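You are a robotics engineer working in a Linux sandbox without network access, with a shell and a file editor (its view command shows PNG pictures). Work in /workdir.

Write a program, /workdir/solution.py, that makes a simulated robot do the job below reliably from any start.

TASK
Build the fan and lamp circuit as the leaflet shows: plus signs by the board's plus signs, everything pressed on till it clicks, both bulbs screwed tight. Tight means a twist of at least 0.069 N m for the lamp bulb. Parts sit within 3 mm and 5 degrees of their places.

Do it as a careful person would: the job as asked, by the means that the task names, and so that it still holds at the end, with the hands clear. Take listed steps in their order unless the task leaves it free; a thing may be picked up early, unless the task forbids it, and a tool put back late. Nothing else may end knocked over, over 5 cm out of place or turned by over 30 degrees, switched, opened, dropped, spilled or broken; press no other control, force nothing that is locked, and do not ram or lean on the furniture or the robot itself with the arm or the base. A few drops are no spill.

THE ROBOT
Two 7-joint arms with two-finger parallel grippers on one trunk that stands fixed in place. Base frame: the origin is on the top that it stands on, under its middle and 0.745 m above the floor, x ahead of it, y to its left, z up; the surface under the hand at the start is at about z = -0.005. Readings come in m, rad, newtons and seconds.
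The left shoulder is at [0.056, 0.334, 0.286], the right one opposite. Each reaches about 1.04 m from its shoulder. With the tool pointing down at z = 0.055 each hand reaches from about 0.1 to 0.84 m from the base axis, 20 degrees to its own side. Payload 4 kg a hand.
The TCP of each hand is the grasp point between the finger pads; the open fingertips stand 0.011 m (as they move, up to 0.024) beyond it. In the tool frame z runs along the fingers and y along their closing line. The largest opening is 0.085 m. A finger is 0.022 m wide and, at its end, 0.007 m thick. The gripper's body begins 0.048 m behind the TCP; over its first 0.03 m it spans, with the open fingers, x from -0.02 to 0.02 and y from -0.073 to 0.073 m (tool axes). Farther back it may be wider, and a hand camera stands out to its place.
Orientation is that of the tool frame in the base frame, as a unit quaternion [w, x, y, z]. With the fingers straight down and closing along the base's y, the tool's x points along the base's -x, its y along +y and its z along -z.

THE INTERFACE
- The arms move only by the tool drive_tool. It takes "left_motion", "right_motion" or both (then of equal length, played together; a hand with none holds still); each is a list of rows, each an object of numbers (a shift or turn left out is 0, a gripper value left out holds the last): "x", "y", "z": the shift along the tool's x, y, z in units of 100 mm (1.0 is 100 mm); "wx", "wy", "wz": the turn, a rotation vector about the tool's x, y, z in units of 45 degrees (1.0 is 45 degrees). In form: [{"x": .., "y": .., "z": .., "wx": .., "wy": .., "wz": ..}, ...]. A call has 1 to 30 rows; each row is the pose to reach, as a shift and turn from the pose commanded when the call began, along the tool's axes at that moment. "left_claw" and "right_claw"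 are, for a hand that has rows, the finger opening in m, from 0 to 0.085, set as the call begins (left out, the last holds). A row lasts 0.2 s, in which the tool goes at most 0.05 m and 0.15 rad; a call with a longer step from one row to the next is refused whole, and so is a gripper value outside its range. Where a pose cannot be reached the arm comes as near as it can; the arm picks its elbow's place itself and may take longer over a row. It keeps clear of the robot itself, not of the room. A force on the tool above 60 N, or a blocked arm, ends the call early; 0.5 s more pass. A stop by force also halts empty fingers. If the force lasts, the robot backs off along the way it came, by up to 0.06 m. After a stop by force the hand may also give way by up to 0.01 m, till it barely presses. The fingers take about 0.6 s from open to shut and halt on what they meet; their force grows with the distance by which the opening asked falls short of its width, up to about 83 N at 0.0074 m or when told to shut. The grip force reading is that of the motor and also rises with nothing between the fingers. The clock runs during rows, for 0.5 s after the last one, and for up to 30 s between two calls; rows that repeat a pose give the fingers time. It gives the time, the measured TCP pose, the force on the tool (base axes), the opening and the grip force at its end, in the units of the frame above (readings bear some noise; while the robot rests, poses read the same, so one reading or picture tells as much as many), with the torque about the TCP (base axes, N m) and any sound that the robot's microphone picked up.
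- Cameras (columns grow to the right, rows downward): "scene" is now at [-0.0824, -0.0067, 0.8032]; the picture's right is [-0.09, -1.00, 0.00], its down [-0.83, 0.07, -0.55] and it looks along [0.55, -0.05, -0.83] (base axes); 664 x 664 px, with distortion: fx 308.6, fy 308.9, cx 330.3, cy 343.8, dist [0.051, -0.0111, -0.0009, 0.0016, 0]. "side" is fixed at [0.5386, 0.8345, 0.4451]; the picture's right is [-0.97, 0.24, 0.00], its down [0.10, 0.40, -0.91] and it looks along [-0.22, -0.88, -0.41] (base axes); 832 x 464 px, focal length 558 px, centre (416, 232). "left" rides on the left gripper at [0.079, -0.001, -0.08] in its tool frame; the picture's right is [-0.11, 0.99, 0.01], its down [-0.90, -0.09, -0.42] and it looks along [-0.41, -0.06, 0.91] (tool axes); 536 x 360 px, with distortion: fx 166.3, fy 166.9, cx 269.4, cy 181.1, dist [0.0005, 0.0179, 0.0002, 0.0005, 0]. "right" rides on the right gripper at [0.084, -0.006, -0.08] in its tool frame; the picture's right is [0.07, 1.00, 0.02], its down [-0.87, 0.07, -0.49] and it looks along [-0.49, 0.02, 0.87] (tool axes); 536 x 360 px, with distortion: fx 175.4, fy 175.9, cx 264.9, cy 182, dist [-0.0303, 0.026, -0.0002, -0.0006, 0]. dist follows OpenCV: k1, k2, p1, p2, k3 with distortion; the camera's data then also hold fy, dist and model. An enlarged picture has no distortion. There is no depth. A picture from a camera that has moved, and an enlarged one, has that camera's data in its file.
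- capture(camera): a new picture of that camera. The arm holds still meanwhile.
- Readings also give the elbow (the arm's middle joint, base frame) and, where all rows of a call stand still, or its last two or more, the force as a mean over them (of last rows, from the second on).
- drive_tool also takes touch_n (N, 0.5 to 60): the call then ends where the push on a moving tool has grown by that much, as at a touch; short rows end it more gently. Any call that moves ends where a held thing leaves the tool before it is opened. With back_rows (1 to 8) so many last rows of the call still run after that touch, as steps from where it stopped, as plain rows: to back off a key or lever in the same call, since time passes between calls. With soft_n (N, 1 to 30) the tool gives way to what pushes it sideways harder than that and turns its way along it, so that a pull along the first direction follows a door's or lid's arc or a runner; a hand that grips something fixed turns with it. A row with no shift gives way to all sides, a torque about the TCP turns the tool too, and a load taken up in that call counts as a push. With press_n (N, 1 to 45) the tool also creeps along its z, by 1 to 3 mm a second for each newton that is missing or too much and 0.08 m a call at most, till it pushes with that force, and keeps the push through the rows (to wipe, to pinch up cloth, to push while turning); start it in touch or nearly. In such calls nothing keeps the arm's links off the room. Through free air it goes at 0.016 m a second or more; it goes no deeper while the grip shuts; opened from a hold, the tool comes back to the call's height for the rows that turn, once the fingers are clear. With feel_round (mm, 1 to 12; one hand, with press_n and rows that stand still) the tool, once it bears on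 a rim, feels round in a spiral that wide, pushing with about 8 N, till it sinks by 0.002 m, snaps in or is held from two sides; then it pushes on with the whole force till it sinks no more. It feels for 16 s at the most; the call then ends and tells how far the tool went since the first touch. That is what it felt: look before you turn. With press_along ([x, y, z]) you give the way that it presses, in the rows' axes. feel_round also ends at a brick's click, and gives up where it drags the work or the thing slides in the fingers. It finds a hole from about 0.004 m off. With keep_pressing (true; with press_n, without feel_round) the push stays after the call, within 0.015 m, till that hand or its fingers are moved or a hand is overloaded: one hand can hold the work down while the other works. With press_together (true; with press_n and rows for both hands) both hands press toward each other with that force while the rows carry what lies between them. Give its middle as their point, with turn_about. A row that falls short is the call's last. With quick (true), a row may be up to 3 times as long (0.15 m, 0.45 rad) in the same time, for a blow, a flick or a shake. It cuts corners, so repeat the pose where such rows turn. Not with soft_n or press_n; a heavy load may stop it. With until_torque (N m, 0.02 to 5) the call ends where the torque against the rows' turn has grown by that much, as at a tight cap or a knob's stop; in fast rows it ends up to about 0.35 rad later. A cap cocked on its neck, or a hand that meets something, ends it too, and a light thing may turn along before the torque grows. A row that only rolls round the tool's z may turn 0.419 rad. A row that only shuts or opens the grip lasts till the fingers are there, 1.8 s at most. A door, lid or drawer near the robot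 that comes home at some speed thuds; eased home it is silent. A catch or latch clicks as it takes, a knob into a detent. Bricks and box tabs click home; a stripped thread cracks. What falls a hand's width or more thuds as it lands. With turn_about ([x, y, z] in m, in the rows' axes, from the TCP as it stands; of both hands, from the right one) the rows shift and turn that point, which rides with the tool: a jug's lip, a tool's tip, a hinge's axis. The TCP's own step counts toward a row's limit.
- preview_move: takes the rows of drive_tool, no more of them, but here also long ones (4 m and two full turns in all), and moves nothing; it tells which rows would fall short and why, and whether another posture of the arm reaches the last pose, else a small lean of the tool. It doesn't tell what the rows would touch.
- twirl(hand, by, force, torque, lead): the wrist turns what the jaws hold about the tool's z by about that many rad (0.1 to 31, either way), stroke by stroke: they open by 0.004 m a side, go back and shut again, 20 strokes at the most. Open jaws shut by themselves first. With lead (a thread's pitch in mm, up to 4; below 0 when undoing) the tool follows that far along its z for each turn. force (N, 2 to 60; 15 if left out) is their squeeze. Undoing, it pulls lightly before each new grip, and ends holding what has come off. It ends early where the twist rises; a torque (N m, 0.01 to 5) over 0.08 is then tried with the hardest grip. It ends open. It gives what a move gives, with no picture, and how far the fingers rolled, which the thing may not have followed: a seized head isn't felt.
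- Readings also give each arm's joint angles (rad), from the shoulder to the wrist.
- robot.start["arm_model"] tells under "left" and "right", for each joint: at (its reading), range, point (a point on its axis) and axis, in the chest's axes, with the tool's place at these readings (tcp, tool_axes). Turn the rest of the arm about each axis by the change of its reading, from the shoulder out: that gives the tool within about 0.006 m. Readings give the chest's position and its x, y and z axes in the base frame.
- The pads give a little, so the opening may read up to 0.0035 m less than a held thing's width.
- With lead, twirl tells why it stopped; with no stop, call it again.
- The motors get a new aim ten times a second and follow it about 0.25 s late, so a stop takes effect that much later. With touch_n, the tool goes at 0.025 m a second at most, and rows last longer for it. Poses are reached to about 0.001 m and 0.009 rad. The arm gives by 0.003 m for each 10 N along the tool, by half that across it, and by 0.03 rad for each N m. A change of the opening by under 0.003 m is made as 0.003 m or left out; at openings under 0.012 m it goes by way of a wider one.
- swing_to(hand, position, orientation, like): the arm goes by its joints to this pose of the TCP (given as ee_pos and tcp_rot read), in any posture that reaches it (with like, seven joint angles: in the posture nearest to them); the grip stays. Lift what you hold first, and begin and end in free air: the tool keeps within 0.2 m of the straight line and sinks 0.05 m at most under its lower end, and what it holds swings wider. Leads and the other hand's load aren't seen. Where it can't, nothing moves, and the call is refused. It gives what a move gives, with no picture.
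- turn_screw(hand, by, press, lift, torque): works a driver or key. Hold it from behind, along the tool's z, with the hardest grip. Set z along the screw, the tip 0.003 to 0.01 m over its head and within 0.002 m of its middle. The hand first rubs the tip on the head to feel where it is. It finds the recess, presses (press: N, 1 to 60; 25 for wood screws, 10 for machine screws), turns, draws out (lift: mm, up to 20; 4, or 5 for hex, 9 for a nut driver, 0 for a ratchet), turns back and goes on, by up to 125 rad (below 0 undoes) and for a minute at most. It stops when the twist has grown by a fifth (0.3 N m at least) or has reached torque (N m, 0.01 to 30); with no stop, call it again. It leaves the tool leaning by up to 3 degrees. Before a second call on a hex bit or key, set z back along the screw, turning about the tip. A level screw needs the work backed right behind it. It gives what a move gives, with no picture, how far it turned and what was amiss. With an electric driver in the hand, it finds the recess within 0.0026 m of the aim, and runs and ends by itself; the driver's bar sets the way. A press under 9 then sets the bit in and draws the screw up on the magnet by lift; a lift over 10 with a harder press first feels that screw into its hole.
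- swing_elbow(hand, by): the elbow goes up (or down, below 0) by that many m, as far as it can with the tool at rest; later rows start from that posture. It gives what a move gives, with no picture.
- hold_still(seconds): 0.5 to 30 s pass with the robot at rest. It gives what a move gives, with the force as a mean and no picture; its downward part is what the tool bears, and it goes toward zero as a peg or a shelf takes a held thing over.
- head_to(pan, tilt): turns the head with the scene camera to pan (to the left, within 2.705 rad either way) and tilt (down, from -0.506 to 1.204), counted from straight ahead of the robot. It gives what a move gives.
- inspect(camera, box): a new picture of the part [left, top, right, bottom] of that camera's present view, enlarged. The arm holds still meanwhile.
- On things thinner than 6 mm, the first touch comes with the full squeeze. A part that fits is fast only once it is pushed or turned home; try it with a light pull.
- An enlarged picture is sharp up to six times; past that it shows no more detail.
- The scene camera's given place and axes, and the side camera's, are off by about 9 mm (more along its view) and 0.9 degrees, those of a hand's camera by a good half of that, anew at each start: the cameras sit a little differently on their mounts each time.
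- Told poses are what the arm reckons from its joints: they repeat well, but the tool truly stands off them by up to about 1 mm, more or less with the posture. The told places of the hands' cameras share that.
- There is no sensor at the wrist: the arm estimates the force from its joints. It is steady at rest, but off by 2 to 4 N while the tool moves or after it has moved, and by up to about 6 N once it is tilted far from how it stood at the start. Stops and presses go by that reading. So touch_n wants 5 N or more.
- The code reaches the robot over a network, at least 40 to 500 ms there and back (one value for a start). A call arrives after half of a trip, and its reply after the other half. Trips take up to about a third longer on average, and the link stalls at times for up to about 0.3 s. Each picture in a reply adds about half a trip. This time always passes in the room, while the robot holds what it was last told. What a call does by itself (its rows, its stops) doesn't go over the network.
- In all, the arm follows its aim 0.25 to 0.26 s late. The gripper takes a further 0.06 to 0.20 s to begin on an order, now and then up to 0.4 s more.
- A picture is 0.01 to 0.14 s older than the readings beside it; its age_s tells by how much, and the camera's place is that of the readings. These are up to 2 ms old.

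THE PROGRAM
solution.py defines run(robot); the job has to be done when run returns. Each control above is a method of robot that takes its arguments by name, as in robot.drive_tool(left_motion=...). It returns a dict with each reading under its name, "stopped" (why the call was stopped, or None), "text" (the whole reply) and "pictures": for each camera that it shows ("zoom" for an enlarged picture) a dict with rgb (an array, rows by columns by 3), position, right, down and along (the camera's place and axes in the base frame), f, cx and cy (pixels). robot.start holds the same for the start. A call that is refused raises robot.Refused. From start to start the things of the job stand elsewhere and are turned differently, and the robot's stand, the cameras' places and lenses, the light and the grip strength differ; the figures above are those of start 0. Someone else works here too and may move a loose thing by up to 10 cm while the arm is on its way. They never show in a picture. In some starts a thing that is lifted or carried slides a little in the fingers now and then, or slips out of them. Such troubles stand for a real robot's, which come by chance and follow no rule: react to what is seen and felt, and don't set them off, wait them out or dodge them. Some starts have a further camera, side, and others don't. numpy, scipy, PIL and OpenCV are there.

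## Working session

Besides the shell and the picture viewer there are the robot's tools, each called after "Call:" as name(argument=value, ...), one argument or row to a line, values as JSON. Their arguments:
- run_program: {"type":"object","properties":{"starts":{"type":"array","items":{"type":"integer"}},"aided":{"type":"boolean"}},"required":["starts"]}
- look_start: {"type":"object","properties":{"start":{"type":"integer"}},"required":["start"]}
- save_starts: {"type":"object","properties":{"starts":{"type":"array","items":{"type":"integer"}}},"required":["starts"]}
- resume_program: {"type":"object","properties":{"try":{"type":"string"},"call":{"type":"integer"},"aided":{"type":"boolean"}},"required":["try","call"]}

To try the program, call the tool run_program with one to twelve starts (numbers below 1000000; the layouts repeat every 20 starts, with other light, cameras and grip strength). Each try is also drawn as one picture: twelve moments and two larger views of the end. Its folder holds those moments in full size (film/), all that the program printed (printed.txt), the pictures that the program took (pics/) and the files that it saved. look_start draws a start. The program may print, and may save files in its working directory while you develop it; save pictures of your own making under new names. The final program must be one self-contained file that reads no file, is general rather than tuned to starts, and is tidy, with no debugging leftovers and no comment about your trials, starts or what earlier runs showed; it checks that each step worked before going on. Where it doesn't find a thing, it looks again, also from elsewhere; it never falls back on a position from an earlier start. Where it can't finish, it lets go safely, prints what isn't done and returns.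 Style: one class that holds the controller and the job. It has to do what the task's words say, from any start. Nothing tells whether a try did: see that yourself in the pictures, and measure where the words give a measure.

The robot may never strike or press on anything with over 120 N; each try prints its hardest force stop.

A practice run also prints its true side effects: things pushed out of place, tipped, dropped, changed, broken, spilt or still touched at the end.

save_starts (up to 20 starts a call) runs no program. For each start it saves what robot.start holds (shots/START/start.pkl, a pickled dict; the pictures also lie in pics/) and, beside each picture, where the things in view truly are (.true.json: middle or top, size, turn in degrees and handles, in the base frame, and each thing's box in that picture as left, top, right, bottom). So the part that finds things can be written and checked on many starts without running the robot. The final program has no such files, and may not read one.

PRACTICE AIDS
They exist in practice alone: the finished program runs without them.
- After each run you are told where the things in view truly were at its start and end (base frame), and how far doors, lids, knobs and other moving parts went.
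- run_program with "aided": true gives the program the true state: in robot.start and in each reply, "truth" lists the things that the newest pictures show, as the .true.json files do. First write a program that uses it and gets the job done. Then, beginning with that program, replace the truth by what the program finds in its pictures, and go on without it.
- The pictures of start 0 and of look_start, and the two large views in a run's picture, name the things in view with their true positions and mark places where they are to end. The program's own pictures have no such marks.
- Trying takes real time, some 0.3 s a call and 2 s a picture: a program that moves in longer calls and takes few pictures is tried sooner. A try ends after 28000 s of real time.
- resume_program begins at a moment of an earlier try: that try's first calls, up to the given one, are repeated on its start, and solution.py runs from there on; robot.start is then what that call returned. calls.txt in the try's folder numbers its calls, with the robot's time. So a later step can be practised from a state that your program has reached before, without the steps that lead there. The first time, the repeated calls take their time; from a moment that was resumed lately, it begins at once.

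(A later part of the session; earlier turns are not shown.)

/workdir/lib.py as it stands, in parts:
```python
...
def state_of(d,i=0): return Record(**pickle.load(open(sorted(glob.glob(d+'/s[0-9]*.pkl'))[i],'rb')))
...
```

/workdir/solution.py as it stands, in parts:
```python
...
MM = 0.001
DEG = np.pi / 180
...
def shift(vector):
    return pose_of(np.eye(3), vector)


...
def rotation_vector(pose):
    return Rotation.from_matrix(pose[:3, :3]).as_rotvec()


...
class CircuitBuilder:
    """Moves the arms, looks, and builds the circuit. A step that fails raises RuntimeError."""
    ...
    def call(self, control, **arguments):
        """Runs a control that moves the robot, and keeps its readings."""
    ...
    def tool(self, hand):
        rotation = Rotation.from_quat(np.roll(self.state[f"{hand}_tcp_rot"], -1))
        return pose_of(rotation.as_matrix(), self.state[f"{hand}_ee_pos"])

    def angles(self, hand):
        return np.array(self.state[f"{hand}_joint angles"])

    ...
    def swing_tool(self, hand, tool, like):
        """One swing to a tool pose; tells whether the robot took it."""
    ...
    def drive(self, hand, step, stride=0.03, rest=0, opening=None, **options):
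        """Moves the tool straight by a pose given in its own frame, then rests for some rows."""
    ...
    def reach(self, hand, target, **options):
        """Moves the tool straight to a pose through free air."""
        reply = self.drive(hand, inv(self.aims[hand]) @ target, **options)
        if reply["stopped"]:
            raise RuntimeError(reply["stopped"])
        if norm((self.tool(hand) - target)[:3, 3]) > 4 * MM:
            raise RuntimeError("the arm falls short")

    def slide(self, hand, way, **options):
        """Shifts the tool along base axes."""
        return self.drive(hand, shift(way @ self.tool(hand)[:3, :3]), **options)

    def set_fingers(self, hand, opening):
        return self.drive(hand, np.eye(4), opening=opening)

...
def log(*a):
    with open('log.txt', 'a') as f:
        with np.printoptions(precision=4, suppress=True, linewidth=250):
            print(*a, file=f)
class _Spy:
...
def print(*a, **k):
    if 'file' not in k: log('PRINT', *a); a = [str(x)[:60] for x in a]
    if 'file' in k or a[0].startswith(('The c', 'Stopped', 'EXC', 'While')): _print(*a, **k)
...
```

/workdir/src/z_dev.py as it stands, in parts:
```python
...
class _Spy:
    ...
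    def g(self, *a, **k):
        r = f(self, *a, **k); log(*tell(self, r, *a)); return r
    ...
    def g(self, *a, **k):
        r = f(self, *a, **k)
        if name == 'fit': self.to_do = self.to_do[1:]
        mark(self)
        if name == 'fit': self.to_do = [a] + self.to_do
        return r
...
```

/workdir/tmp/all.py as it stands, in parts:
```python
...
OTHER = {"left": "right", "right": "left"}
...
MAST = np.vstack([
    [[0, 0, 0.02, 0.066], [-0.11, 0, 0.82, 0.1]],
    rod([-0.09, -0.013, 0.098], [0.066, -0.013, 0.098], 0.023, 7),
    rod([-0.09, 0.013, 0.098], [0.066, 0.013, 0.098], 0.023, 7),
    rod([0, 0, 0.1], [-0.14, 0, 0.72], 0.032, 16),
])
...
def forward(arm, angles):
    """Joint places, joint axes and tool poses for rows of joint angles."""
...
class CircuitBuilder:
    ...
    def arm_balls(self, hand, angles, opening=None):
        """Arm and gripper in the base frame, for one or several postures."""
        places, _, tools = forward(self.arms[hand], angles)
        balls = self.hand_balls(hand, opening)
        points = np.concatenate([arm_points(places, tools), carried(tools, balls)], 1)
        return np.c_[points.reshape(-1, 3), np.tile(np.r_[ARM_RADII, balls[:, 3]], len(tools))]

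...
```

```bash
cd /workdir && grep -h "heard" runs/02[02]_*/log.txt | sed -E 's/.*heard: //; s/ \/.*//' | sort | uniq -c; grep "END" runs/022_start138/log.txt; cat > x9.py <<'E'

def run(robot):
    try:
        c = CircuitBuilder(_Spy(robot)); h = 'right'; T0 = c.tool(h); along = (-T0[2, :3]).tolist()
        def show(r): log('    TEXT', r['stopped'], r[h + '_wrist_torque'], (rotation_vector(inv(T0) @ c.tool(h)) / DEG).round(2))
        def back():
            z = c.tool(h)[:3, 3]; show(c.slide(h, 0.04 * Z, stride=0.01)); log('  OFF', ((c.tool(h)[:3, 3] - z - .04 * Z) / MM).round(1))
            c.swing_tool(h, shift(.02 * Z) @ T0, c.angles(h)); c.reach(h, T0, stride=.01)
        for mode in ('touch', 'swing', 'soft', 'hold'):
            log('MODE', mode)
            show(c.drive(h, np.eye(4), rest=4, press_n=9, feel_round=4, press_along=along))
            if mode == 'touch': show(c.slide(h, -8 * MM * Z, stride=MM, touch_n=1))
            if mode == 'swing': c.swing_tool(h, c.tool(h), c.angles(h))
            if mode == 'soft': show(c.drive(h, np.eye(4), rest=8, soft_n=3))
            if mode == 'hold': show(c.call('hold_still', seconds=1))
            back()
        log('MODE descend')
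        show(c.slide(h, -20 * MM * Z, stride=2 * MM, touch_n=6))
        show(c.drive(h, np.eye(4), rest=10, press_n=40, soft_n=4, press_along=along))
        show(c.call('hold_still', seconds=1))
        c.swing_tool(h, c.tool(h), c.angles(h))
        c.set_fingers(h, .0372); back()
    except Exception: log(_tb.format_exc()); print('EXC')
E
cat src/*.py x9.py > solution.py
```

```text
      1  SEAT [ 0.   0.5 -0.2] {'heard', 'snap'}
      1  SEAT [ 0.  -0.2  0.1] {'snap', 'heard'}
      1  SEAT [ 0.1  0.4 -0.3] {'snap', 'heard'}
      1  SEAT [ 0.1  0.5 -1. ] {'heard', 'snap'}
      1  SEAT [ 0.1  0.6 -0.2] {'snap', 'heard'}
      2  SEAT [ 0.1 -0.  -0.2] {'snap', 'heard'}
      1  SEAT [ 0.1 -0.2 -0. ] {'heard', 'snap'}
      1  SEAT [ 0.1 -0.2 -0.1] {'heard', 'snap'}
      1  SEAT [ 0.1 -0.5 -0.2] {'snap', 'heard'}
      1  SEAT [ 0.1 -0.5 -0.3] {'snap', 'heard'}
      1  SEAT [ 0.1 -0.6  0.1] {'snap', 'heard'}
      1  SEAT [ 0.1 -0.8 -0.1] {'heard', 'snap'}
      1  SEAT [ 0.2  0.  -0. ] {'snap', 'heard'}
      1  SEAT [ 0.2  0.2 -0.5] {'heard', 'snap'}
      1  SEAT [ 0.2  0.3 -0.3] {'heard', 'snap'}
      1  SEAT [ 0.2  0.4 -0.1] {'heard', 'snap'}
      1  SEAT [ 0.2  0.4 -0.3] {'heard', 'snap'}
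      1  SEAT [ 0.2  0.7 -0.3] {'heard', 'snap'}
      1  SEAT [ 0.2 -0.2  0. ] {'snap', 'heard'}
      2  SEAT [ 0.2 -0.4 -0.1] {'snap', 'heard'}
      1  SEAT [ 0.2 -0.5 -0.1] {'heard', 'snap'}
      1  SEAT [ 0.2 -1.2 -0.3] {'snap', 'heard'}
      1  SEAT [ 0.3  0.  -0.3] {'heard', 'snap'}
      1  SEAT [ 0.3  0.3 -0.4] {'heard', 'snap'}
      1  SEAT [ 0.3 -0.1  0. ] {'heard', 'snap'}
      1  SEAT [ 0.3 -0.1 -0.5] {'heard', 'snap'}
      1  SEAT [ 0.3 -0.2  0.1] {'heard', 'snap'}
      1  SEAT [ 0.3 -0.2  0.1] {'snap', 'heard'}
      1  SEAT [ 0.3 -0.3  0.6] {'heard', 'snap'}
      1  SEAT [ 0.3 -0.5 -0.1] {'snap', 'heard'}
      1  SEAT [ 0.3 -0.8 -0.5] {'heard', 'snap'}
      1  SEAT [ 0.3 -1.  -0.6] {'snap', 'heard'}
      1  SEAT [ 0.3 -1.9  0.1] {'heard', 'snap'}
      1  SEAT [ 0.4  0.1 -0.2] {'snap', 'heard'}
      1  SEAT [ 0.4  0.5 -1. ] {'snap', 'heard'}
      1  SEAT [ 0.4  0.9 -0.1] {'heard', 'snap'}
      1  SEAT [ 0.4  2.  -0.2] {'heard', 'snap'}
      1  SEAT [ 0.4 -0.1 -0.8] {'heard', 'snap'}
      1  SEAT [ 0.4 -0.4  0. ] {'snap', 'heard'}
      1  SEAT [ 0.4 -0.7 -0.3] {'snap', 'heard'}
      1  SEAT [ 0.4 -2.1 -0. ] {'heard', 'snap'}
      1  SEAT [ 0.5  0.1 -0.4] {'heard', 'snap'}
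      1  SEAT [ 0.5  0.8 -0.2] {'heard', 'snap'}
      1  SEAT [ 0.5  1.2 -0.3] {'heard', 'snap'}
      1  SEAT [ 0.5 -0.1 -0.1] {'heard', 'snap'}
      1  SEAT [ 0.5 -0.1 -0.1] {'snap', 'heard'}
      1  SEAT [ 0.5 -0.2  4.5] {'snap', 'heard'}
      1  SEAT [ 0.5 -0.3  0.1] {'heard', 'snap'}
      1  SEAT [ 0.5 -0.3 -0.2] {'snap', 'heard'}
      1  SEAT [ 0.5 -0.4 -0.6] {'snap', 'heard'}
      1  SEAT [ 0.5 -0.8 -0.1] {'heard', 'snap'}
      1  SEAT [ 0.6 -0.1 -0.2] {'snap', 'heard'}
      1  SEAT [ 0.6 -0.2 -0.5] {'heard', 'snap'}
      1  SEAT [ 0.6 -0.3  0.2] {'snap', 'heard'}
      1  SEAT [ 0.6 -0.5 -0.2] {'heard', 'snap'}
      1  SEAT [ 0.6 -1.2 -0.6] {'snap', 'heard'}
      1  SEAT [ 0.6 -1.4 -0.2] {'snap', 'heard'}
      1  SEAT [ 0.6 -2.  -0.4] {'snap', 'heard'}
      1  SEAT [ 0.7  0.1 -0.2] {'heard', 'snap'}
      1  SEAT [ 0.7  0.3 -0.3] {'snap', 'heard'}
      1  SEAT [ 0.7  0.5 -0. ] {'heard', 'snap'}
      1  SEAT [ 0.7  0.5 -0.1] {'heard', 'snap'}
      1  SEAT [ 0.7  0.5 -0.1] {'snap', 'heard'}
      1  SEAT [ 0.7 -0.1 -0.7] {'snap', 'heard'}
      1  SEAT [ 0.7 -0.2 -0. ] {'snap', 'heard'}
      1  SEAT [ 0.7 -0.4 -0.2] {'snap', 'heard'}
      1  SEAT [ 0.7 -1.2  4.6] {'snap', 'heard'}
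      1  SEAT [ 0.8 -0.3  0. ] {'snap', 'heard'}
      1  SEAT [ 0.8 -0.5 -0.4] {'heard', 'snap'}
      1  SEAT [ 0.9  0.2 -0.6] {'heard', 'snap'}
      1  SEAT [ 0.9  0.3 -0.1] {'heard', 'snap'}
      1  SEAT [ 0.9  0.3 -0.2] {'heard', 'snap'}
      1  SEAT [ 0.9  0.9 -0.3] {'heard', 'snap'}
      1  SEAT [ 0.9 -0.2  6. ] {'heard', 'snap'}
      1  SEAT [ 1.   0.1 -1.2] {'snap', 'heard'}
      1  SEAT [ 1.   0.4 -0.2] {'heard', 'snap'}
      1  SEAT [ 1.  -0.5  0.1] {'snap', 'heard'}
      1  SEAT [ 1.  -2.7  0.1] {'snap', 'heard'}
      1  SEAT [ 1.2 -0.1  0. ] {'heard', 'snap'}
      1  SEAT [ 1.3  2.  -1.5] {'heard', 'snap'}
      1  SEAT [ 1.4  1.4 -0. ] {'heard', 'snap'}
      1  SEAT [ 1.4 -0.4  0.1] {'snap', 'heard'}
      1  SEAT [ 1.5 -0.  -0. ] {'heard', 'snap'}
      1  SEAT [ 1.5 -0.  -0. ] {'snap', 'heard'}
      1  SEAT [ 1.5 -0.3  3.7] {'snap', 'heard'}
      1  SEAT [ 1.5 -1.2  0.2] {'heard', 'snap'}
      1  SEAT [ 1.5 -1.2 -1.2] {'snap', 'heard'}
      1  SEAT [ 1.6 -0.2 -0.4] {'heard', 'snap'}
      1  SEAT [ 1.6 -2.2  0.2] {'heard', 'snap'}
      1  SEAT [ 1.9 -0.8 -0.3] {'snap', 'heard'}
      1  SEAT [ 1.9 -3.  -0.4] {'snap', 'heard'}
      1  SEAT [ 2.  -1.8 -0.5] {'heard', 'snap'}
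      1  SEAT [ 2.4 -0.9 -0. ] {'heard', 'snap'}
      1  SEAT [ 2.7 -0.   0.4] {'heard', 'snap'}
      1  SEAT [ 2.7 -0.8 -0. ] {'heard', 'snap'}
      1  SEAT [-0.  -0.1 -0.2] {'heard', 'snap'}
      1  SEAT [-0.  -0.2  0.2] {'heard', 'snap'}
      1  SEAT [-0.  -0.2 -0.3] {'heard', 'snap'}
      1  SEAT [-0.  -0.4  0. ] {'heard', 'snap'}
      1  SEAT [-0.  -0.5  3.4] {'snap', 'heard'}
      1  SEAT [-0.1  0.1  0. ] {'heard', 'snap'}
      1  SEAT [-0.1  0.1 -0.2] {'heard', 'snap'}
      1  SEAT [-0.1  0.1 -0.3] {'snap', 'heard'}
      1  SEAT [-0.1  0.2 -0.2] {'heard', 'snap'}
      1  SEAT [-0.1  0.3  0.3] {'snap', 'heard'}
      1  SEAT [-0.1  0.3 -0.1] {'snap', 'heard'}
      1  SEAT [-0.1  0.4  0.1] {'heard', 'snap'}
      1  SEAT [-0.1  0.4  0.3] {'snap', 'heard'}
      1  SEAT [-0.1  0.4 -0.1] {'snap', 'heard'}
      1  SEAT [-0.1 -0.  -0.8] {'snap', 'heard'}
      1  SEAT [-0.1 -0.1 -0.2] {'snap', 'heard'}
      1  SEAT [-0.1 -0.2  1.8] {'snap', 'heard'}
      1  SEAT [-0.1 -0.2 -0. ] {'snap', 'heard'}
      1  SEAT [-0.1 -0.2 -0.1] {'snap', 'heard'}
      1  SEAT [-0.1 -0.3  0.1] {'snap', 'heard'}
      1  SEAT [-0.1 -0.3 -0.3] {'snap', 'heard'}
      1  SEAT [-0.1 -0.4  0.1] {'snap', 'heard'}
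      1  SEAT [-0.1 -0.5 -0. ] {'snap', 'heard'}
      1  SEAT [-0.1 -0.8 -0.4] {'snap', 'heard'}
      1  SEAT [-0.2  0.  -0.1] {'snap', 'heard'}
      1  SEAT [-0.2  0.5  0.1] {'heard', 'snap'}
      1  SEAT [-0.2  0.5 -0.3] {'heard', 'snap'}
      1  SEAT [-0.2  0.6 -1.5] {'heard', 'snap'}
      1  SEAT [-0.2  0.7 -0.1] {'snap', 'heard'}
      1  SEAT [-0.2  0.8  2.4] {'snap', 'heard'}
      1  SEAT [-0.2 -0.   0.3] {'snap', 'heard'}
      1  SEAT [-0.2 -0.1 -0. ] {'snap', 'heard'}
      1  SEAT [-0.2 -0.1 -0.1] {'snap', 'heard'}
      1  SEAT [-0.2 -0.2 -0.1] {'heard', 'snap'}
      1  SEAT [-0.2 -0.2 -0.2] {'snap', 'heard'}
      1  SEAT [-0.2 -0.3 -0.9] {'snap', 'heard'}
      1  SEAT [-0.2 -0.3 -1. ] {'heard', 'snap'}
      1  SEAT [-0.2 -0.4  0.1] {'snap', 'heard'}
      1  SEAT [-0.2 -0.4  4.5] {'snap', 'heard'}
      1  SEAT [-0.2 -0.4 -0.2] {'snap', 'heard'}
      1  SEAT [-0.2 -0.5  0. ] {'heard', 'snap'}
      1  SEAT [-0.2 -0.6  0.1] {'heard', 'snap'}
      1  SEAT [-0.3  0.1 -0. ] {'heard', 'snap'}
      1  SEAT [-0.3  0.2 -0.2] {'snap', 'heard'}
      1  SEAT [-0.3  0.3  0.3] {'heard', 'snap'}
      1  SEAT [-0.3  0.6  4.9] {'snap', 'heard'}
      1  SEAT [-0.3  0.6  5.3] {'heard', 'snap'}
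      1  SEAT [-0.3 -0.1  4.5] {'snap', 'heard'}
      1  SEAT [-0.3 -0.3  0.2] {'heard', 'snap'}
      1  SEAT [-0.3 -0.3  0.2] {'snap', 'heard'}
      1  SEAT [-0.3 -0.6  0.1] {'snap', 'heard'}
      1  SEAT [-0.4  0.  -0.2] {'heard', 'snap'}
      1  SEAT [-0.4  0.1 -0.2] {'heard', 'snap'}
      1  SEAT [-0.4  0.2  4.7] {'snap', 'heard'}
      1  SEAT [-0.4  0.3  0.1] {'snap', 'heard'}
      1  SEAT [-0.4  0.8  4.1] {'snap', 'heard'}
      1  SEAT [-0.4  0.9 -0.4] {'heard', 'snap'}
      1  SEAT [-0.4 -0.1 -0.4] {'snap', 'heard'}
      1  SEAT [-0.4 -0.3 -0.2] {'heard', 'snap'}
      1  SEAT [-0.4 -0.3 -0.3] {'snap', 'heard'}
      1  SEAT [-0.4 -0.4  5.5] {'heard', 'snap'}
      1  SEAT [-0.4 -0.5  0.2] {'heard', 'snap'}
      1  SEAT [-0.4 -0.8  4.5] {'snap', 'heard'}
      1  SEAT [-0.4 -1.5 -0.2] {'heard', 'snap'}
      1  SEAT [-0.5  0.1 -0.2] {'heard', 'snap'}
      1  SEAT [-0.5  0.4  0. ] {'heard', 'snap'}
      1  SEAT [-0.5  0.4  3.9] {'heard', 'snap'}
      1  SEAT [-0.5  0.4 -0.1] {'heard', 'snap'}
      1  SEAT [-0.5  0.7  5.9] {'snap', 'heard'}
      1  SEAT [-0.5 -0.  -0.5] {'heard', 'snap'}
      1  SEAT [-0.5 -0.2  0.3] {'heard', 'snap'}
      1  SEAT [-0.5 -0.3  0.1] {'snap', 'heard'}
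      1  SEAT [-0.5 -0.4  0.1] {'heard', 'snap'}
      1  SEAT [-0.5 -0.5  0.2] {'heard', 'snap'}
      1  SEAT [-0.5 -0.6 -1.5] {'snap', 'heard'}
      1  SEAT [-0.5 -1.2 -0.4] {'heard', 'snap'}
      1  SEAT [-0.5 -1.4 -0.2] {'snap', 'heard'}
      1  SEAT [-0.6  0.8  0.2] {'heard', 'snap'}
      1  SEAT [-0.6 -0.2  0.4] {'snap', 'heard'}
      1  SEAT [-0.6 -0.2  4.2] {'snap', 'heard'}
      1  SEAT [-0.6 -0.5  5. ] {'heard', 'snap'}
      1  SEAT [-0.6 -0.8 -0. ] {'snap', 'heard'}
      1  SEAT [-0.6 -1.1 -0.7] {'snap', 'heard'}
      1  SEAT [-0.7 -0.6  3.7] {'snap', 'heard'}
      1  SEAT [-0.7 -0.6 -0.1] {'heard', 'snap'}
      1  SEAT [-0.7 -0.8  0.2] {'snap', 'heard'}
      1  SEAT [-0.7 -1.  -0.2] {'snap', 'heard'}
      1  SEAT [-0.8  0.1 -0.1] {'snap', 'heard'}
      1  SEAT [-0.8  0.2 -0.3] {'heard', 'snap'}
      1  SEAT [-0.8  0.7 -0. ] {'heard', 'snap'}
      1  SEAT [-0.8 -0.3  0.2] {'heard', 'snap'}
      1  SEAT [-0.8 -0.3 -0.3] {'heard', 'snap'}
      1  SEAT [-0.8 -0.4 -0.1] {'heard', 'snap'}
      1  SEAT [-0.8 -0.6  0.1] {'snap', 'heard'}
      1  SEAT [-0.8 -0.7 -0.7] {'heard', 'snap'}
      1  SEAT [-0.9  0.7  0.4] {'snap', 'heard'}
      1  SEAT [-1.   0.2  5.5] {'heard', 'snap'}
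      1  SEAT [-1.   0.2 -0.1] {'heard', 'snap'}
      1  SEAT [-1.   0.3  4.9] {'heard', 'snap'}
      1  SEAT [-1.  -1.1 -0.1] {'heard', 'snap'}
      1  SEAT [-1.1  0.1  4.1] {'snap', 'heard'}
      1  SEAT [-1.1 -0.5 -0.1] {'heard', 'snap'}
      1  SEAT [-1.1 -1.3 -0.3] {'heard', 'snap'}
      1  SEAT [-1.2  0.1  5.1] {'snap', 'heard'}
      1  SEAT [-1.2  0.3  0.2] {'heard', 'snap'}
      1  SEAT [-1.4  1.3  4.8] {'heard', 'snap'}
      1  SEAT [-1.4 -0.3  0. ] {'snap', 'heard'}
      1  SEAT [-1.8 -0.   4.2] {'heard', 'snap'}
      1  SEAT [-2.  -1.6  5.1] {'heard', 'snap'}
      1  SEAT [-2.2 -0.4  2.7] {'snap', 'heard'}
      1  SEAT [0.  0.5 2.5] {'heard', 'snap'}
      1  SEAT [0.1 0.3 0.1] {'snap', 'heard'}
      1  SEAT [0.2 0.2 0.4] {'snap', 'heard'}
      1  SEAT [0.3 0.  0.1] {'snap', 'heard'}
      1  SEAT [0.4 0.1 1.5] {'snap', 'heard'}
      1  SEAT [0.4 0.4 3.7] {'heard', 'snap'}
      1  SEAT [0.5 0.6 0. ] {'heard', 'snap'}
      1  SEAT [0.6 0.  0.3] {'snap', 'heard'}
      1  SEAT [0.7 1.  4.8] {'heard', 'snap'}
      1  SEAT [0.7 1.1 0.1] {'heard', 'snap'}
      1  SEAT [0.8 0.1 0.1] {'heard', 'snap'}
      1  SEAT [0.8 0.3 6.1] {'snap', 'heard'}
      1  SEAT [0.9 0.7 0.2] {'heard', 'snap'}
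      1  SEAT [1.  0.3 0.2] {'heard', 'snap'}
      1  SEAT [1.  0.7 4.1] {'heard', 'snap'}
      1  SEAT [1.2 0.1 0.3] {'snap', 'heard'}
      1  SEAT [1.3 0.6 5.7] {'snap', 'heard'}
      1  SEAT [1.7 0.1 5. ] {'heard', 'snap'}
      1  SEAT [1.9 0.3 0.2] {'heard', 'snap'}
      1  SEAT [2.  0.3 0. ] {'snap', 'heard'}
      2 pop
    237 snap
      3 thud
END bridge [0.2 0.7 0. ] -0.10000000000000142 0
END power pack [ 0.2 -0.1  1.2] -0.10000000000000142 0
END fan [-8.2  3.5 -0.6] 29.900000000000006 2
END bridge [-0.3  0.4  0. ] -0.10000000000000142 0
END fuse [0.1 0.3 0.7] -0.10000000000000142 0
END capacitor [-0.2  0.2  0.4] -1.1000000000000014 0
END buzzer [ 0.4  0.1 -0.1] -0.10000000000000142 0
END green lamp [0.  0.1 0. ] -0.10000000000000142 0
END motor [ 0.1 -0.9  1.2] -0.10000000000000142 2
END resistor [0.4 0.2 0.2] -0.10000000000000142 0
END resistor [-0.1  0.7  0.2] -0.10000000000000142 0
END green bulb [0.  0.1 1.1] 5.899999999999999 0
END diode [-0.1  0.5  0.3] -0.10000000000000142 0
END red bulb [-0.5  0.6  1.1] 33.900000000000006 0
END bridge [0.3 0.7 0. ] -0.10000000000000142 0
END red lamp [-0.5  0.6  0. ] 0.8999999999999986 0
```

Call:
resume_program(
  try="022_start138",
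  call=380,
  aided=true,
)

```text
start 138: the program ran to its end; ended at 829 s after 30 calls; force stops 0; side effects: the hand isn't clear of cb red; picture: runs/023_start138/film.png
truly, at the start (base frame, m): bridge block middle [0.417, 0.382, 0.006], turned 31.0 degrees; bridge block middle [0.292, 0.243, 0.006], turned -1.0 degrees; bridge block middle [0.188, 0.038, 0.006], turned 151.0 degrees; fuse block middle [0.362, -0.415, 0.009], turned -59.0 degrees; diode block middle [0.182, 0.16, 0.009], turned -50.0 degrees; resistor block middle [0.392, 0.221, 0.009], turned -43.0 degrees; resistor block middle [0.533, 0.391, 0.009], turned -101.0 degrees; capacitor block middle [0.243, -0.142, 0.009], turned 61.0 degrees; buzzer block middle [0.582, 0.34, 0.011], turned 15.0 degrees; lamp block middle [0.204, 0.406, 0.01], turned 113.0 degrees; lamp block middle [0.323, -0.331, 0.01], turned 80.0 degrees; motor block middle [0.402, -0.236, 0.009], turned 68.0 degrees; lamp bulb middle [0.245, -0.216, 0.008], turned 75.0 degrees; lamp bulb middle [0.368, 0.308, 0.008], turned -139.0 degrees; fan middle [0.109, -0.124, 0.01], turned -178.0 degrees; power pack middle [0.494, -0.291, 0.013], turned -41.0 degrees
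truly, at the end (base frame, m): bridge block middle [0.269, 0.009, 0.02], turned -95.0 degrees; bridge block middle [0.422, 0.05, 0.02], turned 85.0 degrees; bridge block middle [0.413, -0.056, 0.02], turned 85.0 degrees; fuse block middle [0.427, 0.109, 0.023], turned 85.0 degrees; diode block middle [0.279, 0.122, 0.023], turned -95.0 degrees; resistor block middle [0.322, 0.087, 0.023], turned -95.0 degrees; resistor block middle [0.318, 0.034, 0.023], turned -95.0 degrees; capacitor block middle [0.308, -0.075, 0.028], turned -96.0 degrees; buzzer block middle [0.365, -0.08, 0.025], turned -95.0 degrees; lamp block middle [0.378, 0.082, 0.024], turned 85.0 degrees; lamp block middle [0.323, -0.331, 0.01], turned 80.0 degrees; motor block middle [0.402, -0.236, 0.009], turned 68.0 degrees; lamp bulb middle [0.245, -0.216, 0.008], turned 75.0 degrees; lamp bulb middle [0.368, 0.308, 0.008], turned -139.0 degrees; fan middle [0.109, -0.124, 0.01], turned -178.0 degrees; power pack middle [0.494, -0.291, 0.013], turned -41.0 degrees
```

```bash
cd /workdir && sed -E 's/stopped in row [0-9]+ \((left|right) hand\): //; s/the (left|right) tool went since the first touch/went/; s/d=\[0.0,0.0,0.0\] //; s/it sank and bears again, or is held from two sides/sank/' runs/023_*/log.txt | cut -c1-240
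```

```text
MODE touch
  #3 t=756.1 drive R press_n=9 feel_round=4 n=5 p=[0.3779,0.0818,0.0411] F=[-1.0,0.1,0.9] w=0.0216 g=42.9 STOP sank | went: [-0.0002, -0.0006, -0.0062]
    TEXT sank; the commanded pose is now the measured one [0.07, -0.15, 0.06] [ 0.46 -0.02  0.34]
  #4 t=757.4 drive R touch_n=1 d=[0.0,0.1,8.0] n=8 p=[0.378,0.0819,0.0411] F=[-1.2,0.0,0.8] w=0.0216 g=42.6 STOP touch
    TEXT the force on the tool changed by as much as was asked; the commanded pose now lies on the row's line, as far along as the tool got [0.03, -0.22, 0.07] [ 0.45 -0.13  0.34]
  #5 t=759.0 drive R d=[-0.1,-0.3,-40.0] n=5 p=[0.3781,0.0817,0.0811] F=[-1.3,1.3,-0.3] w=0.0216 g=42.5
    TEXT None [-0.17, -0.19, -0.06] [ 0.46 -0.02  0.34]
  OFF [ 0.1 -0.2  0. ]
  #6 t=760.0 swing R dq=0.019 p=[0.3779,0.0814,0.0714] F=[-1.6,0.8,-0.4] w=0.0216 g=43.1
  #7 t=761.2 drive R d=[0.0,0.0,20.0] n=3 p=[0.3783,0.0821,0.0512] F=[-0.7,1.4,-1.6] w=0.0216 g=42.4
MODE swing
  #8 t=764.3 drive R press_n=9 feel_round=4 n=5 p=[0.3781,0.0819,0.041] F=[-0.1,0.3,-0.1] w=0.0216 g=42.5 STOP sank | went: [-0.0001, -0.0001, -0.0062]
    TEXT sank; the commanded pose is now the measured one [0.15, -0.27, 0.15] [ 0.12  0.22 -0.11]
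  #9 t=765.1 swing R dq=0.0 p=[0.3781,0.082,0.0411] F=[-0.1,0.3,-0.3] w=0.0216 g=43.0
  #10 t=766.6 drive R d=[0.2,-0.1,-40.0] n=4 p=[0.3781,0.082,0.0817] F=[-0.4,2.0,-0.9] w=0.0216 g=42.8
    TEXT None [-0.2, -0.18, 0.01] [ 0.12  0.22 -0.11]
  OFF [0.  0.  0.6]
  #11 t=767.5 swing R dq=0.025 p=[0.3783,0.0812,0.0713] F=[-0.7,2.7,-0.2] w=0.0216 g=42.6
  #12 t=768.8 drive R d=[0.0,0.0,20.0] n=3 p=[0.3782,0.0814,0.0508] F=[-1.2,-0.3,0.6] w=0.0216 g=42.5
MODE soft
  #13 t=786.7 drive R press_n=9 feel_round=4 n=5 p=[0.3779,0.0814,0.041] F=[-3.5,13.9,3.9] w=0.0216 g=42.9 | went: [0.0, -0.0007, 0.0]
    TEXT None [0.24, -0.01, -0.07] [ 1.15  0.07 -0.  ]
  #14 t=789.1 drive R soft_n=3 n=9 p=[0.3779,0.0814,0.041] F=[-3.5,13.9,4.0] w=0.0216 g=43.4
    TEXT None [0.24, 0.02, -0.06] [ 1.15  0.07 -0.  ]
  #15 t=790.6 drive R d=[0.0,-0.8,-40.0] n=4 p=[0.3803,0.0711,0.0766] F=[-0.3,2.5,-0.7] w=0.0216 g=42.6
    TEXT None [-0.26, -0.2, -0.01] [-0.22  0.12  0.11]
  OFF [  2.4 -10.3  -4.4]
  #16 t=791.5 swing R dq=0.025 p=[0.3783,0.082,0.0711] F=[-1.3,0.9,-1.0] w=0.0216 g=42.6
  #17 t=792.8 drive R d=[0.0,0.0,20.0] n=3 p=[0.3785,0.0817,0.0516] F=[-0.7,1.8,-0.9] w=0.0216 g=42.7
MODE hold
  #18 t=811.0 drive R press_n=9 feel_round=4 n=5 p=[0.3783,0.081,0.041] F=[-10.5,10.1,6.9] w=0.0216 g=43.1 | went: [0.0001, -0.0009, 0.0001]
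    TEXT None [0.35, -0.09, -0.07] [ 1.14 -0.28 -0.11]
  #19 t=812.6 hold_ R seconds=1 p=[0.3784,0.081,0.0411] F=[-10.6,10.0,7.0] w=0.0216 g=42.7
    TEXT None [0.41, -0.12, -0.03] [ 1.12 -0.62 -0.11]
  #20 t=814.1 drive R d=[-0.4,-0.8,-40.0] n=4 p=[0.3844,0.0728,0.077] F=[-1.0,1.7,-0.3] w=0.0216 g=42.4
    TEXT None [-0.23, -0.25, 0.1] [ 0.11 -0.12  0.34]
  OFF [ 6.  -8.2 -4.1]
  #21 t=815.0 swing R dq=0.02 p=[0.3781,0.0819,0.0712] F=[-0.5,0.3,-0.9] w=0.0216 g=42.6
  #22 t=816.3 drive R d=[0.0,0.0,20.0] n=3 p=[0.3781,0.0815,0.051] F=[-0.5,-0.2,0.3] w=0.0216 g=42.9
MODE descend
  #23 t=818.7 drive R touch_n=6 d=[0.1,-0.0,20.0] n=10 p=[0.3781,0.0817,0.0411] F=[-1.0,0.9,1.2] w=0.0216 g=42.7 STOP touch
    TEXT the force on the tool changed by as much as was asked; the commanded pose now lies on the row's line, as far along as the tool got [-0.1, -0.34, 0.18] [-0.   -0.11 -0.23]
  #24 t=821.6 drive R press_n=40 soft_n=4 n=11 p=[0.3779,0.0821,0.0396] F=[-2.7,-1.8,38.8] w=0.0216 g=42.6 | heard: snap
    TEXT None [-0.08, -0.24, 0.14] [-0.11  0.12  0.  ]
  #25 t=823.2 hold_ R seconds=1 p=[0.3779,0.0821,0.0396] F=[-2.7,-1.8,38.6] w=0.0216 g=43.3
    TEXT None [-0.09, -0.24, 0.14] [-0.11  0.12  0.  ]
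  #26 t=824.2 swing R dq=0.002 p=[0.3779,0.0821,0.0396] F=[-0.2,1.0,0.7] w=0.0216 g=42.9
  #27 t=825.5 drive R claw=0.0372 n=1 p=[0.378,0.0821,0.0396] F=[0.1,0.6,0.5] w=0.0376 g=0.0
  #28 t=827.0 drive R d=[0.1,0.1,-40.0] n=4 p=[0.3777,0.0816,0.0804] F=[-1.4,1.4,-0.6] w=0.0376 g=0.2
    TEXT None [-0.16, -0.18, -0.01] [ 0.    0.11 -0.  ]
  OFF [-0.3 -0.5  0.8]
  #29 t=827.9 swing R dq=0.018 p=[0.3782,0.081,0.0717] F=[-0.2,1.7,0.5] w=0.0376 g=0.0
  #30 t=829.2 drive R d=[0.0,0.0,20.0] n=3 p=[0.3781,0.0819,0.0505] F=[-1.0,2.1,0.3] w=0.0376 g=0.1
```

```bash
cd /workdir && export OMP_NUM_THREADS=1 && cat > t33.py <<'E'
from t15 import *
import re,ast
rows=[]
for d in sorted(glob.glob('runs/020_*')+glob.glob('runs/022_*')):
    c=CircuitBuilder.__new__(CircuitBuilder);vars(c).update(vars(state_of(d,0)));c.state=c._state
    J=[ast.literal_eval(l) for l in open(d+'/joints.txt')]
    def other(n,h):
        o=[j[5] for j in J if j[0]<n and j[2]==OTHER[h] and j[1]!='hold_still']
        return np.array(o[-1]) if o else None
    def gaps(h,q,o):
        A=c.arm_balls(h,q,.04);B=c.arm_balls(OTHER[h],o,.04);out=[]
        for b in (B,c.arms[OTHER[h]].column,MAST):
            D=norm(A[:,None,:3]-b[:,:3],axis=2)-A[:,None,3]-b[:,3];i,j=np.unravel_index(D.argmin(),D.shape);out.append((round(D.min()*1000),int(i),int(j)))
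        return out
    for l in open(d+'/log.txt'):
        if 'REFUSED' in l:
            n=int(l.split()[0][1:]);h=l.split()[2];a,b=[np.array(re.findall(r'-?\d+\.?\d*',x),float) for x in re.findall(r'\[(.*?)\]',l)]
            if abs(a[6]-b[6])<3.1: print(d[-3:],n,h[0],'dq',np.abs(a-b).max().round(2),forward(c.arms[h],b)[2][0,:3,3].round(2),gaps(h,b,other(n,h)),'from',[g[0] for g in gaps(h,a,other(n,h))])
    for j in J:
        if j[1] in('swing_to','drive_tool') and other(j[0],j[2]) is not None: rows.append((j[1],d[-3:],j[0],j[2],gaps(j[2],np.array(j[5]),other(j[0],j[2]))))
for nm in('swing_to','drive_tool'):
  for k in range(3):
    print(nm,k,[(r[1],r[2],r[4][k]) for r in sorted([r for r in rows if r[0]==nm],key=lambda r:r[4][k][0])[:10]])
E
python t33.py | cut -c1-420
```

```text
121 176 l dq 1.83 [ 0.09 -0.24  0.13] [(85, 56, 0), (8, 16, 3), (151, 48, 8)] from [133, 123, 214]
121 177 l dq 0.92 [ 0.09 -0.24  0.13] [(85, 56, 0), (8, 16, 3), (151, 48, 8)] from [119, 56, 183]
121 178 l dq 0.43 [ 0.09 -0.24  0.13] [(85, 56, 0), (8, 16, 3), (151, 48, 8)] from [112, 27, 155]
121 179 l dq 0.21 [ 0.09 -0.24  0.13] [(85, 56, 0), (8, 16, 3), (151, 48, 8)] from [97, 15, 150]
121 180 l dq 0.08 [ 0.09 -0.24  0.13] [(85, 56, 0), (8, 16, 3), (151, 48, 8)] from [89, 10, 150]
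121 180 l dq 0.08 [ 0.09 -0.24  0.13] [(85, 56, 0), (8, 16, 3), (151, 48, 8)] from [89, 10, 150]
121 180 l dq 0.04 [ 0.09 -0.24  0.13] [(87, 56, 0), (9, 16, 3), (151, 48, 8)] from [89, 10, 150]
123 492 l dq 2.14 [0.48 0.33 0.24] [(169, 5, 5), (372, 5, 7), (169, 5, 27)] from [550, 592, 323]
127 155 r dq 1.26 [-0.01 -0.24  0.62] [(472, 32, 2), (436, 5, 7), (139, 59, 1)] from [327, 356, 38]
127 156 r dq 1.13 [-0.01 -0.24  0.62] [(472, 32, 2), (436, 5, 7), (139, 59, 1)] from [295, 315, 43]
128 440 r dq 1.46 [ 0.37 -0.05  0.17] [(420, 49, 0), (366, 49, 7), (260, 5, 1)] from [473, 444, 250]
128 463 r dq 0.76 [ 0.6  -0.44  0.2 ] [(565, 0, 0), (533, 0, 7), (268, 0, 21)] from [571, 538, 274]
132 408 l dq 1.61 [ 0.57 -0.41  0.18] [(170, 5, 0), (145, 5, 7), (103, 3, 21)] from [165, 134, 94]
132 461 l dq 0.9 [ 0.53 -0.45  0.13] [(74, 10, 33), (100, 7, 7), (84, 3, 21)] from [155, 229, 155]
133 177 r dq 1.13 [ 0.13 -0.32  0.69] [(144, 0, 52), (541, 0, 7), (246, 56, 1)] from [57, 542, 218]
133 358 l dq 1.89 [ 0.37 -0.43  0.13] [(128, 10, 0), (91, 10, 7), (208, 2, 22)] from [192, 233, 234]
133 359 l dq 1.05 [ 0.37 -0.43  0.13] [(128, 10, 0), (91, 10, 7), (208, 2, 22)] from [97, 99, 223]
134 572 r dq 2.82 [ 0.33 -0.23  0.34] [(278, 59, 49), (485, 59, 7), (220, 5, 1)] from [211, 414, 167]
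135 254 l dq 0.59 [ 0.21 -0.3   0.13] [(-39, 10, 59), (9, 59, 7), (87, 4, 24)] from [212, 381, 163]
135 255 l dq 0.29 [ 0.21 -0.3   0.13] [(-39, 10, 59), (9, 59, 7), (87, 4, 24)] from [35, 185, 143]
135 256 l dq 0.17 [ 0.21 -0.3   0.13] [(-39, 10, 59), (9, 59, 7), (87, 4, 24)] from [-12, 89, 128]
135 256 l dq 0.13 [ 0.24 -0.28  0.15] [(-33, 10, 59), (30, 59, 7), (98, 5, 25)] from [-12, 89, 128]
135 256 l dq 0.09 [ 0.27 -0.26  0.18] [(-25, 10, 32), (57, 59, 7), (109, 5, 25)] from [-12, 89, 128]
135 257 l dq 1.03 [ 0.21 -0.3   0.41] [(-5, 48, 59), (93, 15, 7), (120, 5, 1)] from [-12, 89, 128]
135 258 l dq 0.49 [ 0.21 -0.3   0.41] [(-5, 48, 59), (93, 15, 7), (120, 5, 1)] from [-4, 102, 121]
135 258 l dq 0.28 [ 0.23 -0.29  0.37] [(-5, 49, 59), (86, 15, 7), (128, 5, 1)] from [-4, 102, 121]
135 259 l dq 0.33 [ 0.21 -0.3   0.41] [(-5, 48, 59), (93, 15, 7), (120, 5, 1)] from [1, 91, 133]
135 259 l dq 0.19 [ 0.22 -0.29  0.38] [(-8, 49, 59), (86, 15, 7), (125, 5, 1)] from [1, 91, 133]
135 259 l dq 0.13 [ 0.23 -0.29  0.37] [(-5, 49, 59), (86, 15, 7), (128, 5, 1)] from [1, 91, 133]
135 259 l dq 0.06 [ 0.24 -0.29  0.35] [(0, 10, 8), (88, 15, 7), (128, 5, 27)] from [1, 91, 133]
135 262 l dq 0.62 [ 0.21 -0.3   0.13] [(-39, 10, 59), (45, 56, 7), (87, 4, 24)] from [10, 33, 50]
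135 263 l dq 0.28 [ 0.21 -0.3   0.13] [(-39, 10, 59), (45, 56, 7), (87, 4, 24)] from [-21, 43, 71]
135 264 l dq 0.14 [ 0.21 -0.3   0.13] [(-39, 10, 59), (45, 56, 7), (87, 4, 24)] from [-31, 43, 81]
135 264 l dq 0.07 [ 0.21 -0.29  0.13] [(-35, 10, 59), (43, 56, 7), (84, 4, 24)] from [-31, 43, 81]
135 265 r dq 0.6 [ 0.23 -0.23  0.42] [(-42, 28, 8), (479, 28, 7), (126, 5, 1)] from [27, 473, 68]
135 265 r dq 0.32 [ 0.29 -0.25  0.44] [(-25, 39, 10), (504, 2, 7), (92, 5, 1)] from [27, 473, 68]
135 266 r dq 0.43 [ 0.23 -0.23  0.42] [(-42, 28, 8), (479, 28, 7), (126, 5, 1)] from [1, 489, 76]
135 266 r dq 0.24 [ 0.27 -0.24  0.44] [(-36, 39, 10), (500, 29, 7), (103, 5, 1)] from [1, 489, 76]
135 266 r dq 0.15 [ 0.29 -0.25  0.44] [(-25, 39, 10), (504, 2, 7), (92, 5, 1)] from [1, 489, 76]
135 266 r dq 0.1 [ 0.3  -0.26  0.45] [(-17, 39, 10), (500, 2, 7), (87, 5, 1)] from [1, 489, 76]
135 266 r dq 0.06 [ 0.31 -0.26  0.45] [(-8, 35, 10), (496, 2, 7), (83, 5, 1)] from [1, 489, 76]
135 269 l dq 1.93 [ 0.21 -0.3   0.13] [(-39, 10, 59), (9, 59, 7), (87, 4, 24)] from [-23, 33, 6]
135 270 l dq 0.95 [ 0.21 -0.3   0.13] [(-39, 10, 59), (9, 59, 7), (87, 4, 24)] from [-5, 15, 41]
135 271 l dq 0.5 [ 0.21 -0.3   0.13] [(-39, 10, 59), (9, 59, 7), (87, 4, 24)] from [-25, 13, 73]
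135 271 l dq 0.3 [ 0.21 -0.29  0.13] [(-35, 10, 59), (8, 59, 7), (80, 5, 25)] from [-25, 13, 73]
135 272 l dq 0.36 [ 0.21 -0.3   0.13] [(-39, 10, 59), (9, 59, 7), (87, 4, 24)] from [-31, 11, 80]
135 272 l dq 0.22 [ 0.21 -0.29  0.13] [(-36, 10, 59), (8, 59, 7), (82, 4, 24)] from [-31, 11, 80]
135 272 l dq 0.15 [ 0.21 -0.29  0.13] [(-35, 10, 59), (8, 59, 7), (80, 5, 25)] from [-31, 11, 80]
135 273 l dq 0.3 [ 0.21 -0.3   0.13] [(-39, 10, 59), (9, 59, 7), (87, 4, 24)] from [-33, 10, 84]
135 273 l dq 0.16 [ 0.21 -0.29  0.13] [(-36, 10, 59), (8, 59, 7), (82, 4, 24)] from [-33, 10, 84]
135 273 l dq 0.09 [ 0.21 -0.29  0.13] [(-35, 10, 59), (8, 59, 7), (80, 5, 25)] from [-33, 10, 84]
135 274 r dq 0.37 [ 0.32 -0.18  0.37] [(-35, 59, 9), (448, 29, 7), (104, 5, 1)] from [-13, 494, 118]
135 274 r dq 0.19 [ 0.34 -0.23  0.39] [(-26, 59, 10), (497, 2, 7), (108, 5, 1)] from [-13, 494, 118]
135 275 r dq 0.29 [ 0.32 -0.18  0.37] [(-35, 59, 9), (448, 29, 7), (104, 5, 1)] from [-24, 491, 109]
135 275 r dq 0.15 [ 0.34 -0.22  0.39] [(-24, 59, 9), (497, 29, 7), (107, 5, 1)] from [-24, 491, 109]
135 275 r dq 0.11 [ 0.34 -0.23  0.39] [(-26, 59, 10), (497, 2, 7), (108, 5, 1)] from [-24, 491, 109]
135 276 r dq 0.25 [ 0.32 -0.18  0.37] [(-35, 59, 9), (448, 29, 7), (104, 5, 1)] from [-26, 491, 106]
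135 276 r dq 0.16 [ 0.33 -0.21  0.38] [(-31, 59, 9), (481, 29, 7), (105, 5, 1)] from [-26, 491, 106]
135 276 r dq 0.11 [ 0.34 -0.22  0.39] [(-24, 59, 9), (497, 29, 7), (107, 5, 1)] from [-26, 491, 106]
135 276 r dq 0.07 [ 0.34 -0.23  0.39] [(-26, 59, 10), (497, 2, 7), (108, 5, 1)] from [-26, 491, 106]
135 276 l dq 0.28 [ 0.15 -0.24  0.14] [(7, 10, 59), (-19, 52, 7), (72, 5, 26)] from [-27, 10, 84]
135 276 l dq 0.14 [ 0.18 -0.27  0.14] [(-18, 10, 59), (-13, 59, 7), (77, 5, 26)] from [-27, 10, 84]
135 276 l dq 0.09 [ 0.2  -0.28  0.14] [(-23, 10, 59), (-7, 59, 7), (80, 5, 25)] from [-27, 10, 84]
135 277 l dq 0.23 [ 0.15 -0.24  0.14] [(7, 10, 59), (-19, 52, 7), (72, 5, 26)] from [-26, 1, 89]
135 277 l dq 0.14 [ 0.17 -0.26  0.14] [(-11, 10, 59), (-14, 59, 7), (75, 5, 26)] from [-26, 1, 89]
135 277 l dq 0.1 [ 0.18 -0.27  0.14] [(-18, 10, 59), (-13, 59, 7), (77, 5, 26)] from [-26, 1, 89]
135 277 l dq 0.06 [ 0.2  -0.28  0.14] [(-23, 10, 59), (-7, 59, 7), (80, 5, 25)] from [-26, 1, 89]
135 395 r dq 1.87 [0.16 0.12 0.13] [(110, 10, 1), (87, 32, 7), (82, 52, 19)] from [242, 273, 66]
135 395 r dq 0.94 [0.29 0.06 0.43] [(289, 45, 0), (276, 39, 7), (189, 10, 1)] from [242, 273, 66]
135 396 r dq 1.43 [0.16 0.12 0.13] [(110, 10, 1), (87, 32, 7), (82, 52, 19)] from [286, 305, 130]
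135 396 r dq 0.74 [0.28 0.08 0.36] [(232, 59, 0), (228, 59, 7), (214, 10, 1)] from [286, 305, 130]
135 478 r dq 2.55 [0.41 0.42 0.13] [(168, 10, 0), (125, 10, 7), (217, 1, 21)] from [137, 109, 211]
139 518 r dq 1.04 [0.5  0.31 0.13] [(166, 10, 0), (130, 10, 7), (122, 4, 24)] from [288, 261, 185]
swing_to 0 [('135', 272, (-33, 10, 59)), ('135', 263, (-31, 10, 59)), ('135', 267, (-31, 59, 10)), ('135', 271, (-31, 10, 59)), ('135', 275, (-26, 59, 10)), ('135', 276, (-26, 10, 59)), ('135', 270, (-25, 10, 59)), ('135', 274, (-24, 59, 10)), ('135', 268, (-23, 9, 2)), ('135', 262, (-21, 10, 59))]
swing_to 1 [('135', 276, (1, 59, 7)), ('140', 334, (8, 29, 5)), ('121', 179, (10, 16, 3)), ('135', 272, (10, 59, 7)), ('135', 271, (11, 59, 7)), ('136', 165, (11, 32, 7)), ('135', 270, (13, 59, 7)), ('121', 178, (15, 16, 3)), ('121', 184, (15, 33, 3)), ('135', 260, (15, 19, 7))]
swing_to 2 [('135', 268, (6, 5, 26)), ('124', 184, (13, 33, 15)), ('140', 230, (19, 15, 15)), ('137', 360, (22, 33, 8)), ('129', 289, (27, 33, 15)), ('131', 209, (27, 36, 15)), ('132', 280, (27, 33, 15)), ('122', 270, (28, 16, 8)), ('121', 184, (31, 10, 23)), ('127', 154, (38, 5, 27))]
drive_tool 0 [('123', 237, (24, 10, 29)), ('140', 162, (36, 10, 31)), ('123', 232, (41, 10, 23)), ('126', 162, (41, 10, 28)), ('140', 477, (49, 10, 2)), ('123', 234, (51, 10, 16)), ('123', 235, (51, 10, 16)), ('126', 141, (51, 10, 29)), ('136', 172, (56, 32, 0)), ('133', 176, (57, 10, 31))]
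drive_tool 1 [('140', 339, (9, 29, 2)), ('140', 340, (9, 29, 2)), ('140', 341, (9, 29, 5)), ('140', 337, (10, 29, 3)), ('136', 172, (11, 32, 7)), ('121', 192, (13, 33, 3)), ('121', 189, (14, 33, 0)), ('121', 190, (14, 33, 0)), ('121', 187, (16, 33, 0)), ('122', 359, (16, 10, 7))]
drive_tool 2 [('122', 273, (7, 28, 7)), ('122', 275, (7, 29, 7)), ('131', 213, (7, 48, 15)), ('122', 276, (8, 29, 7)), ('131', 215, (9, 49, 15)), ('131', 216, (9, 49, 15)), ('140', 235, (9, 59, 8)), ('140', 236, (9, 59, 8)), ('124', 192, (11, 33, 15)), ('128', 205, (12, 29, 15))]
```

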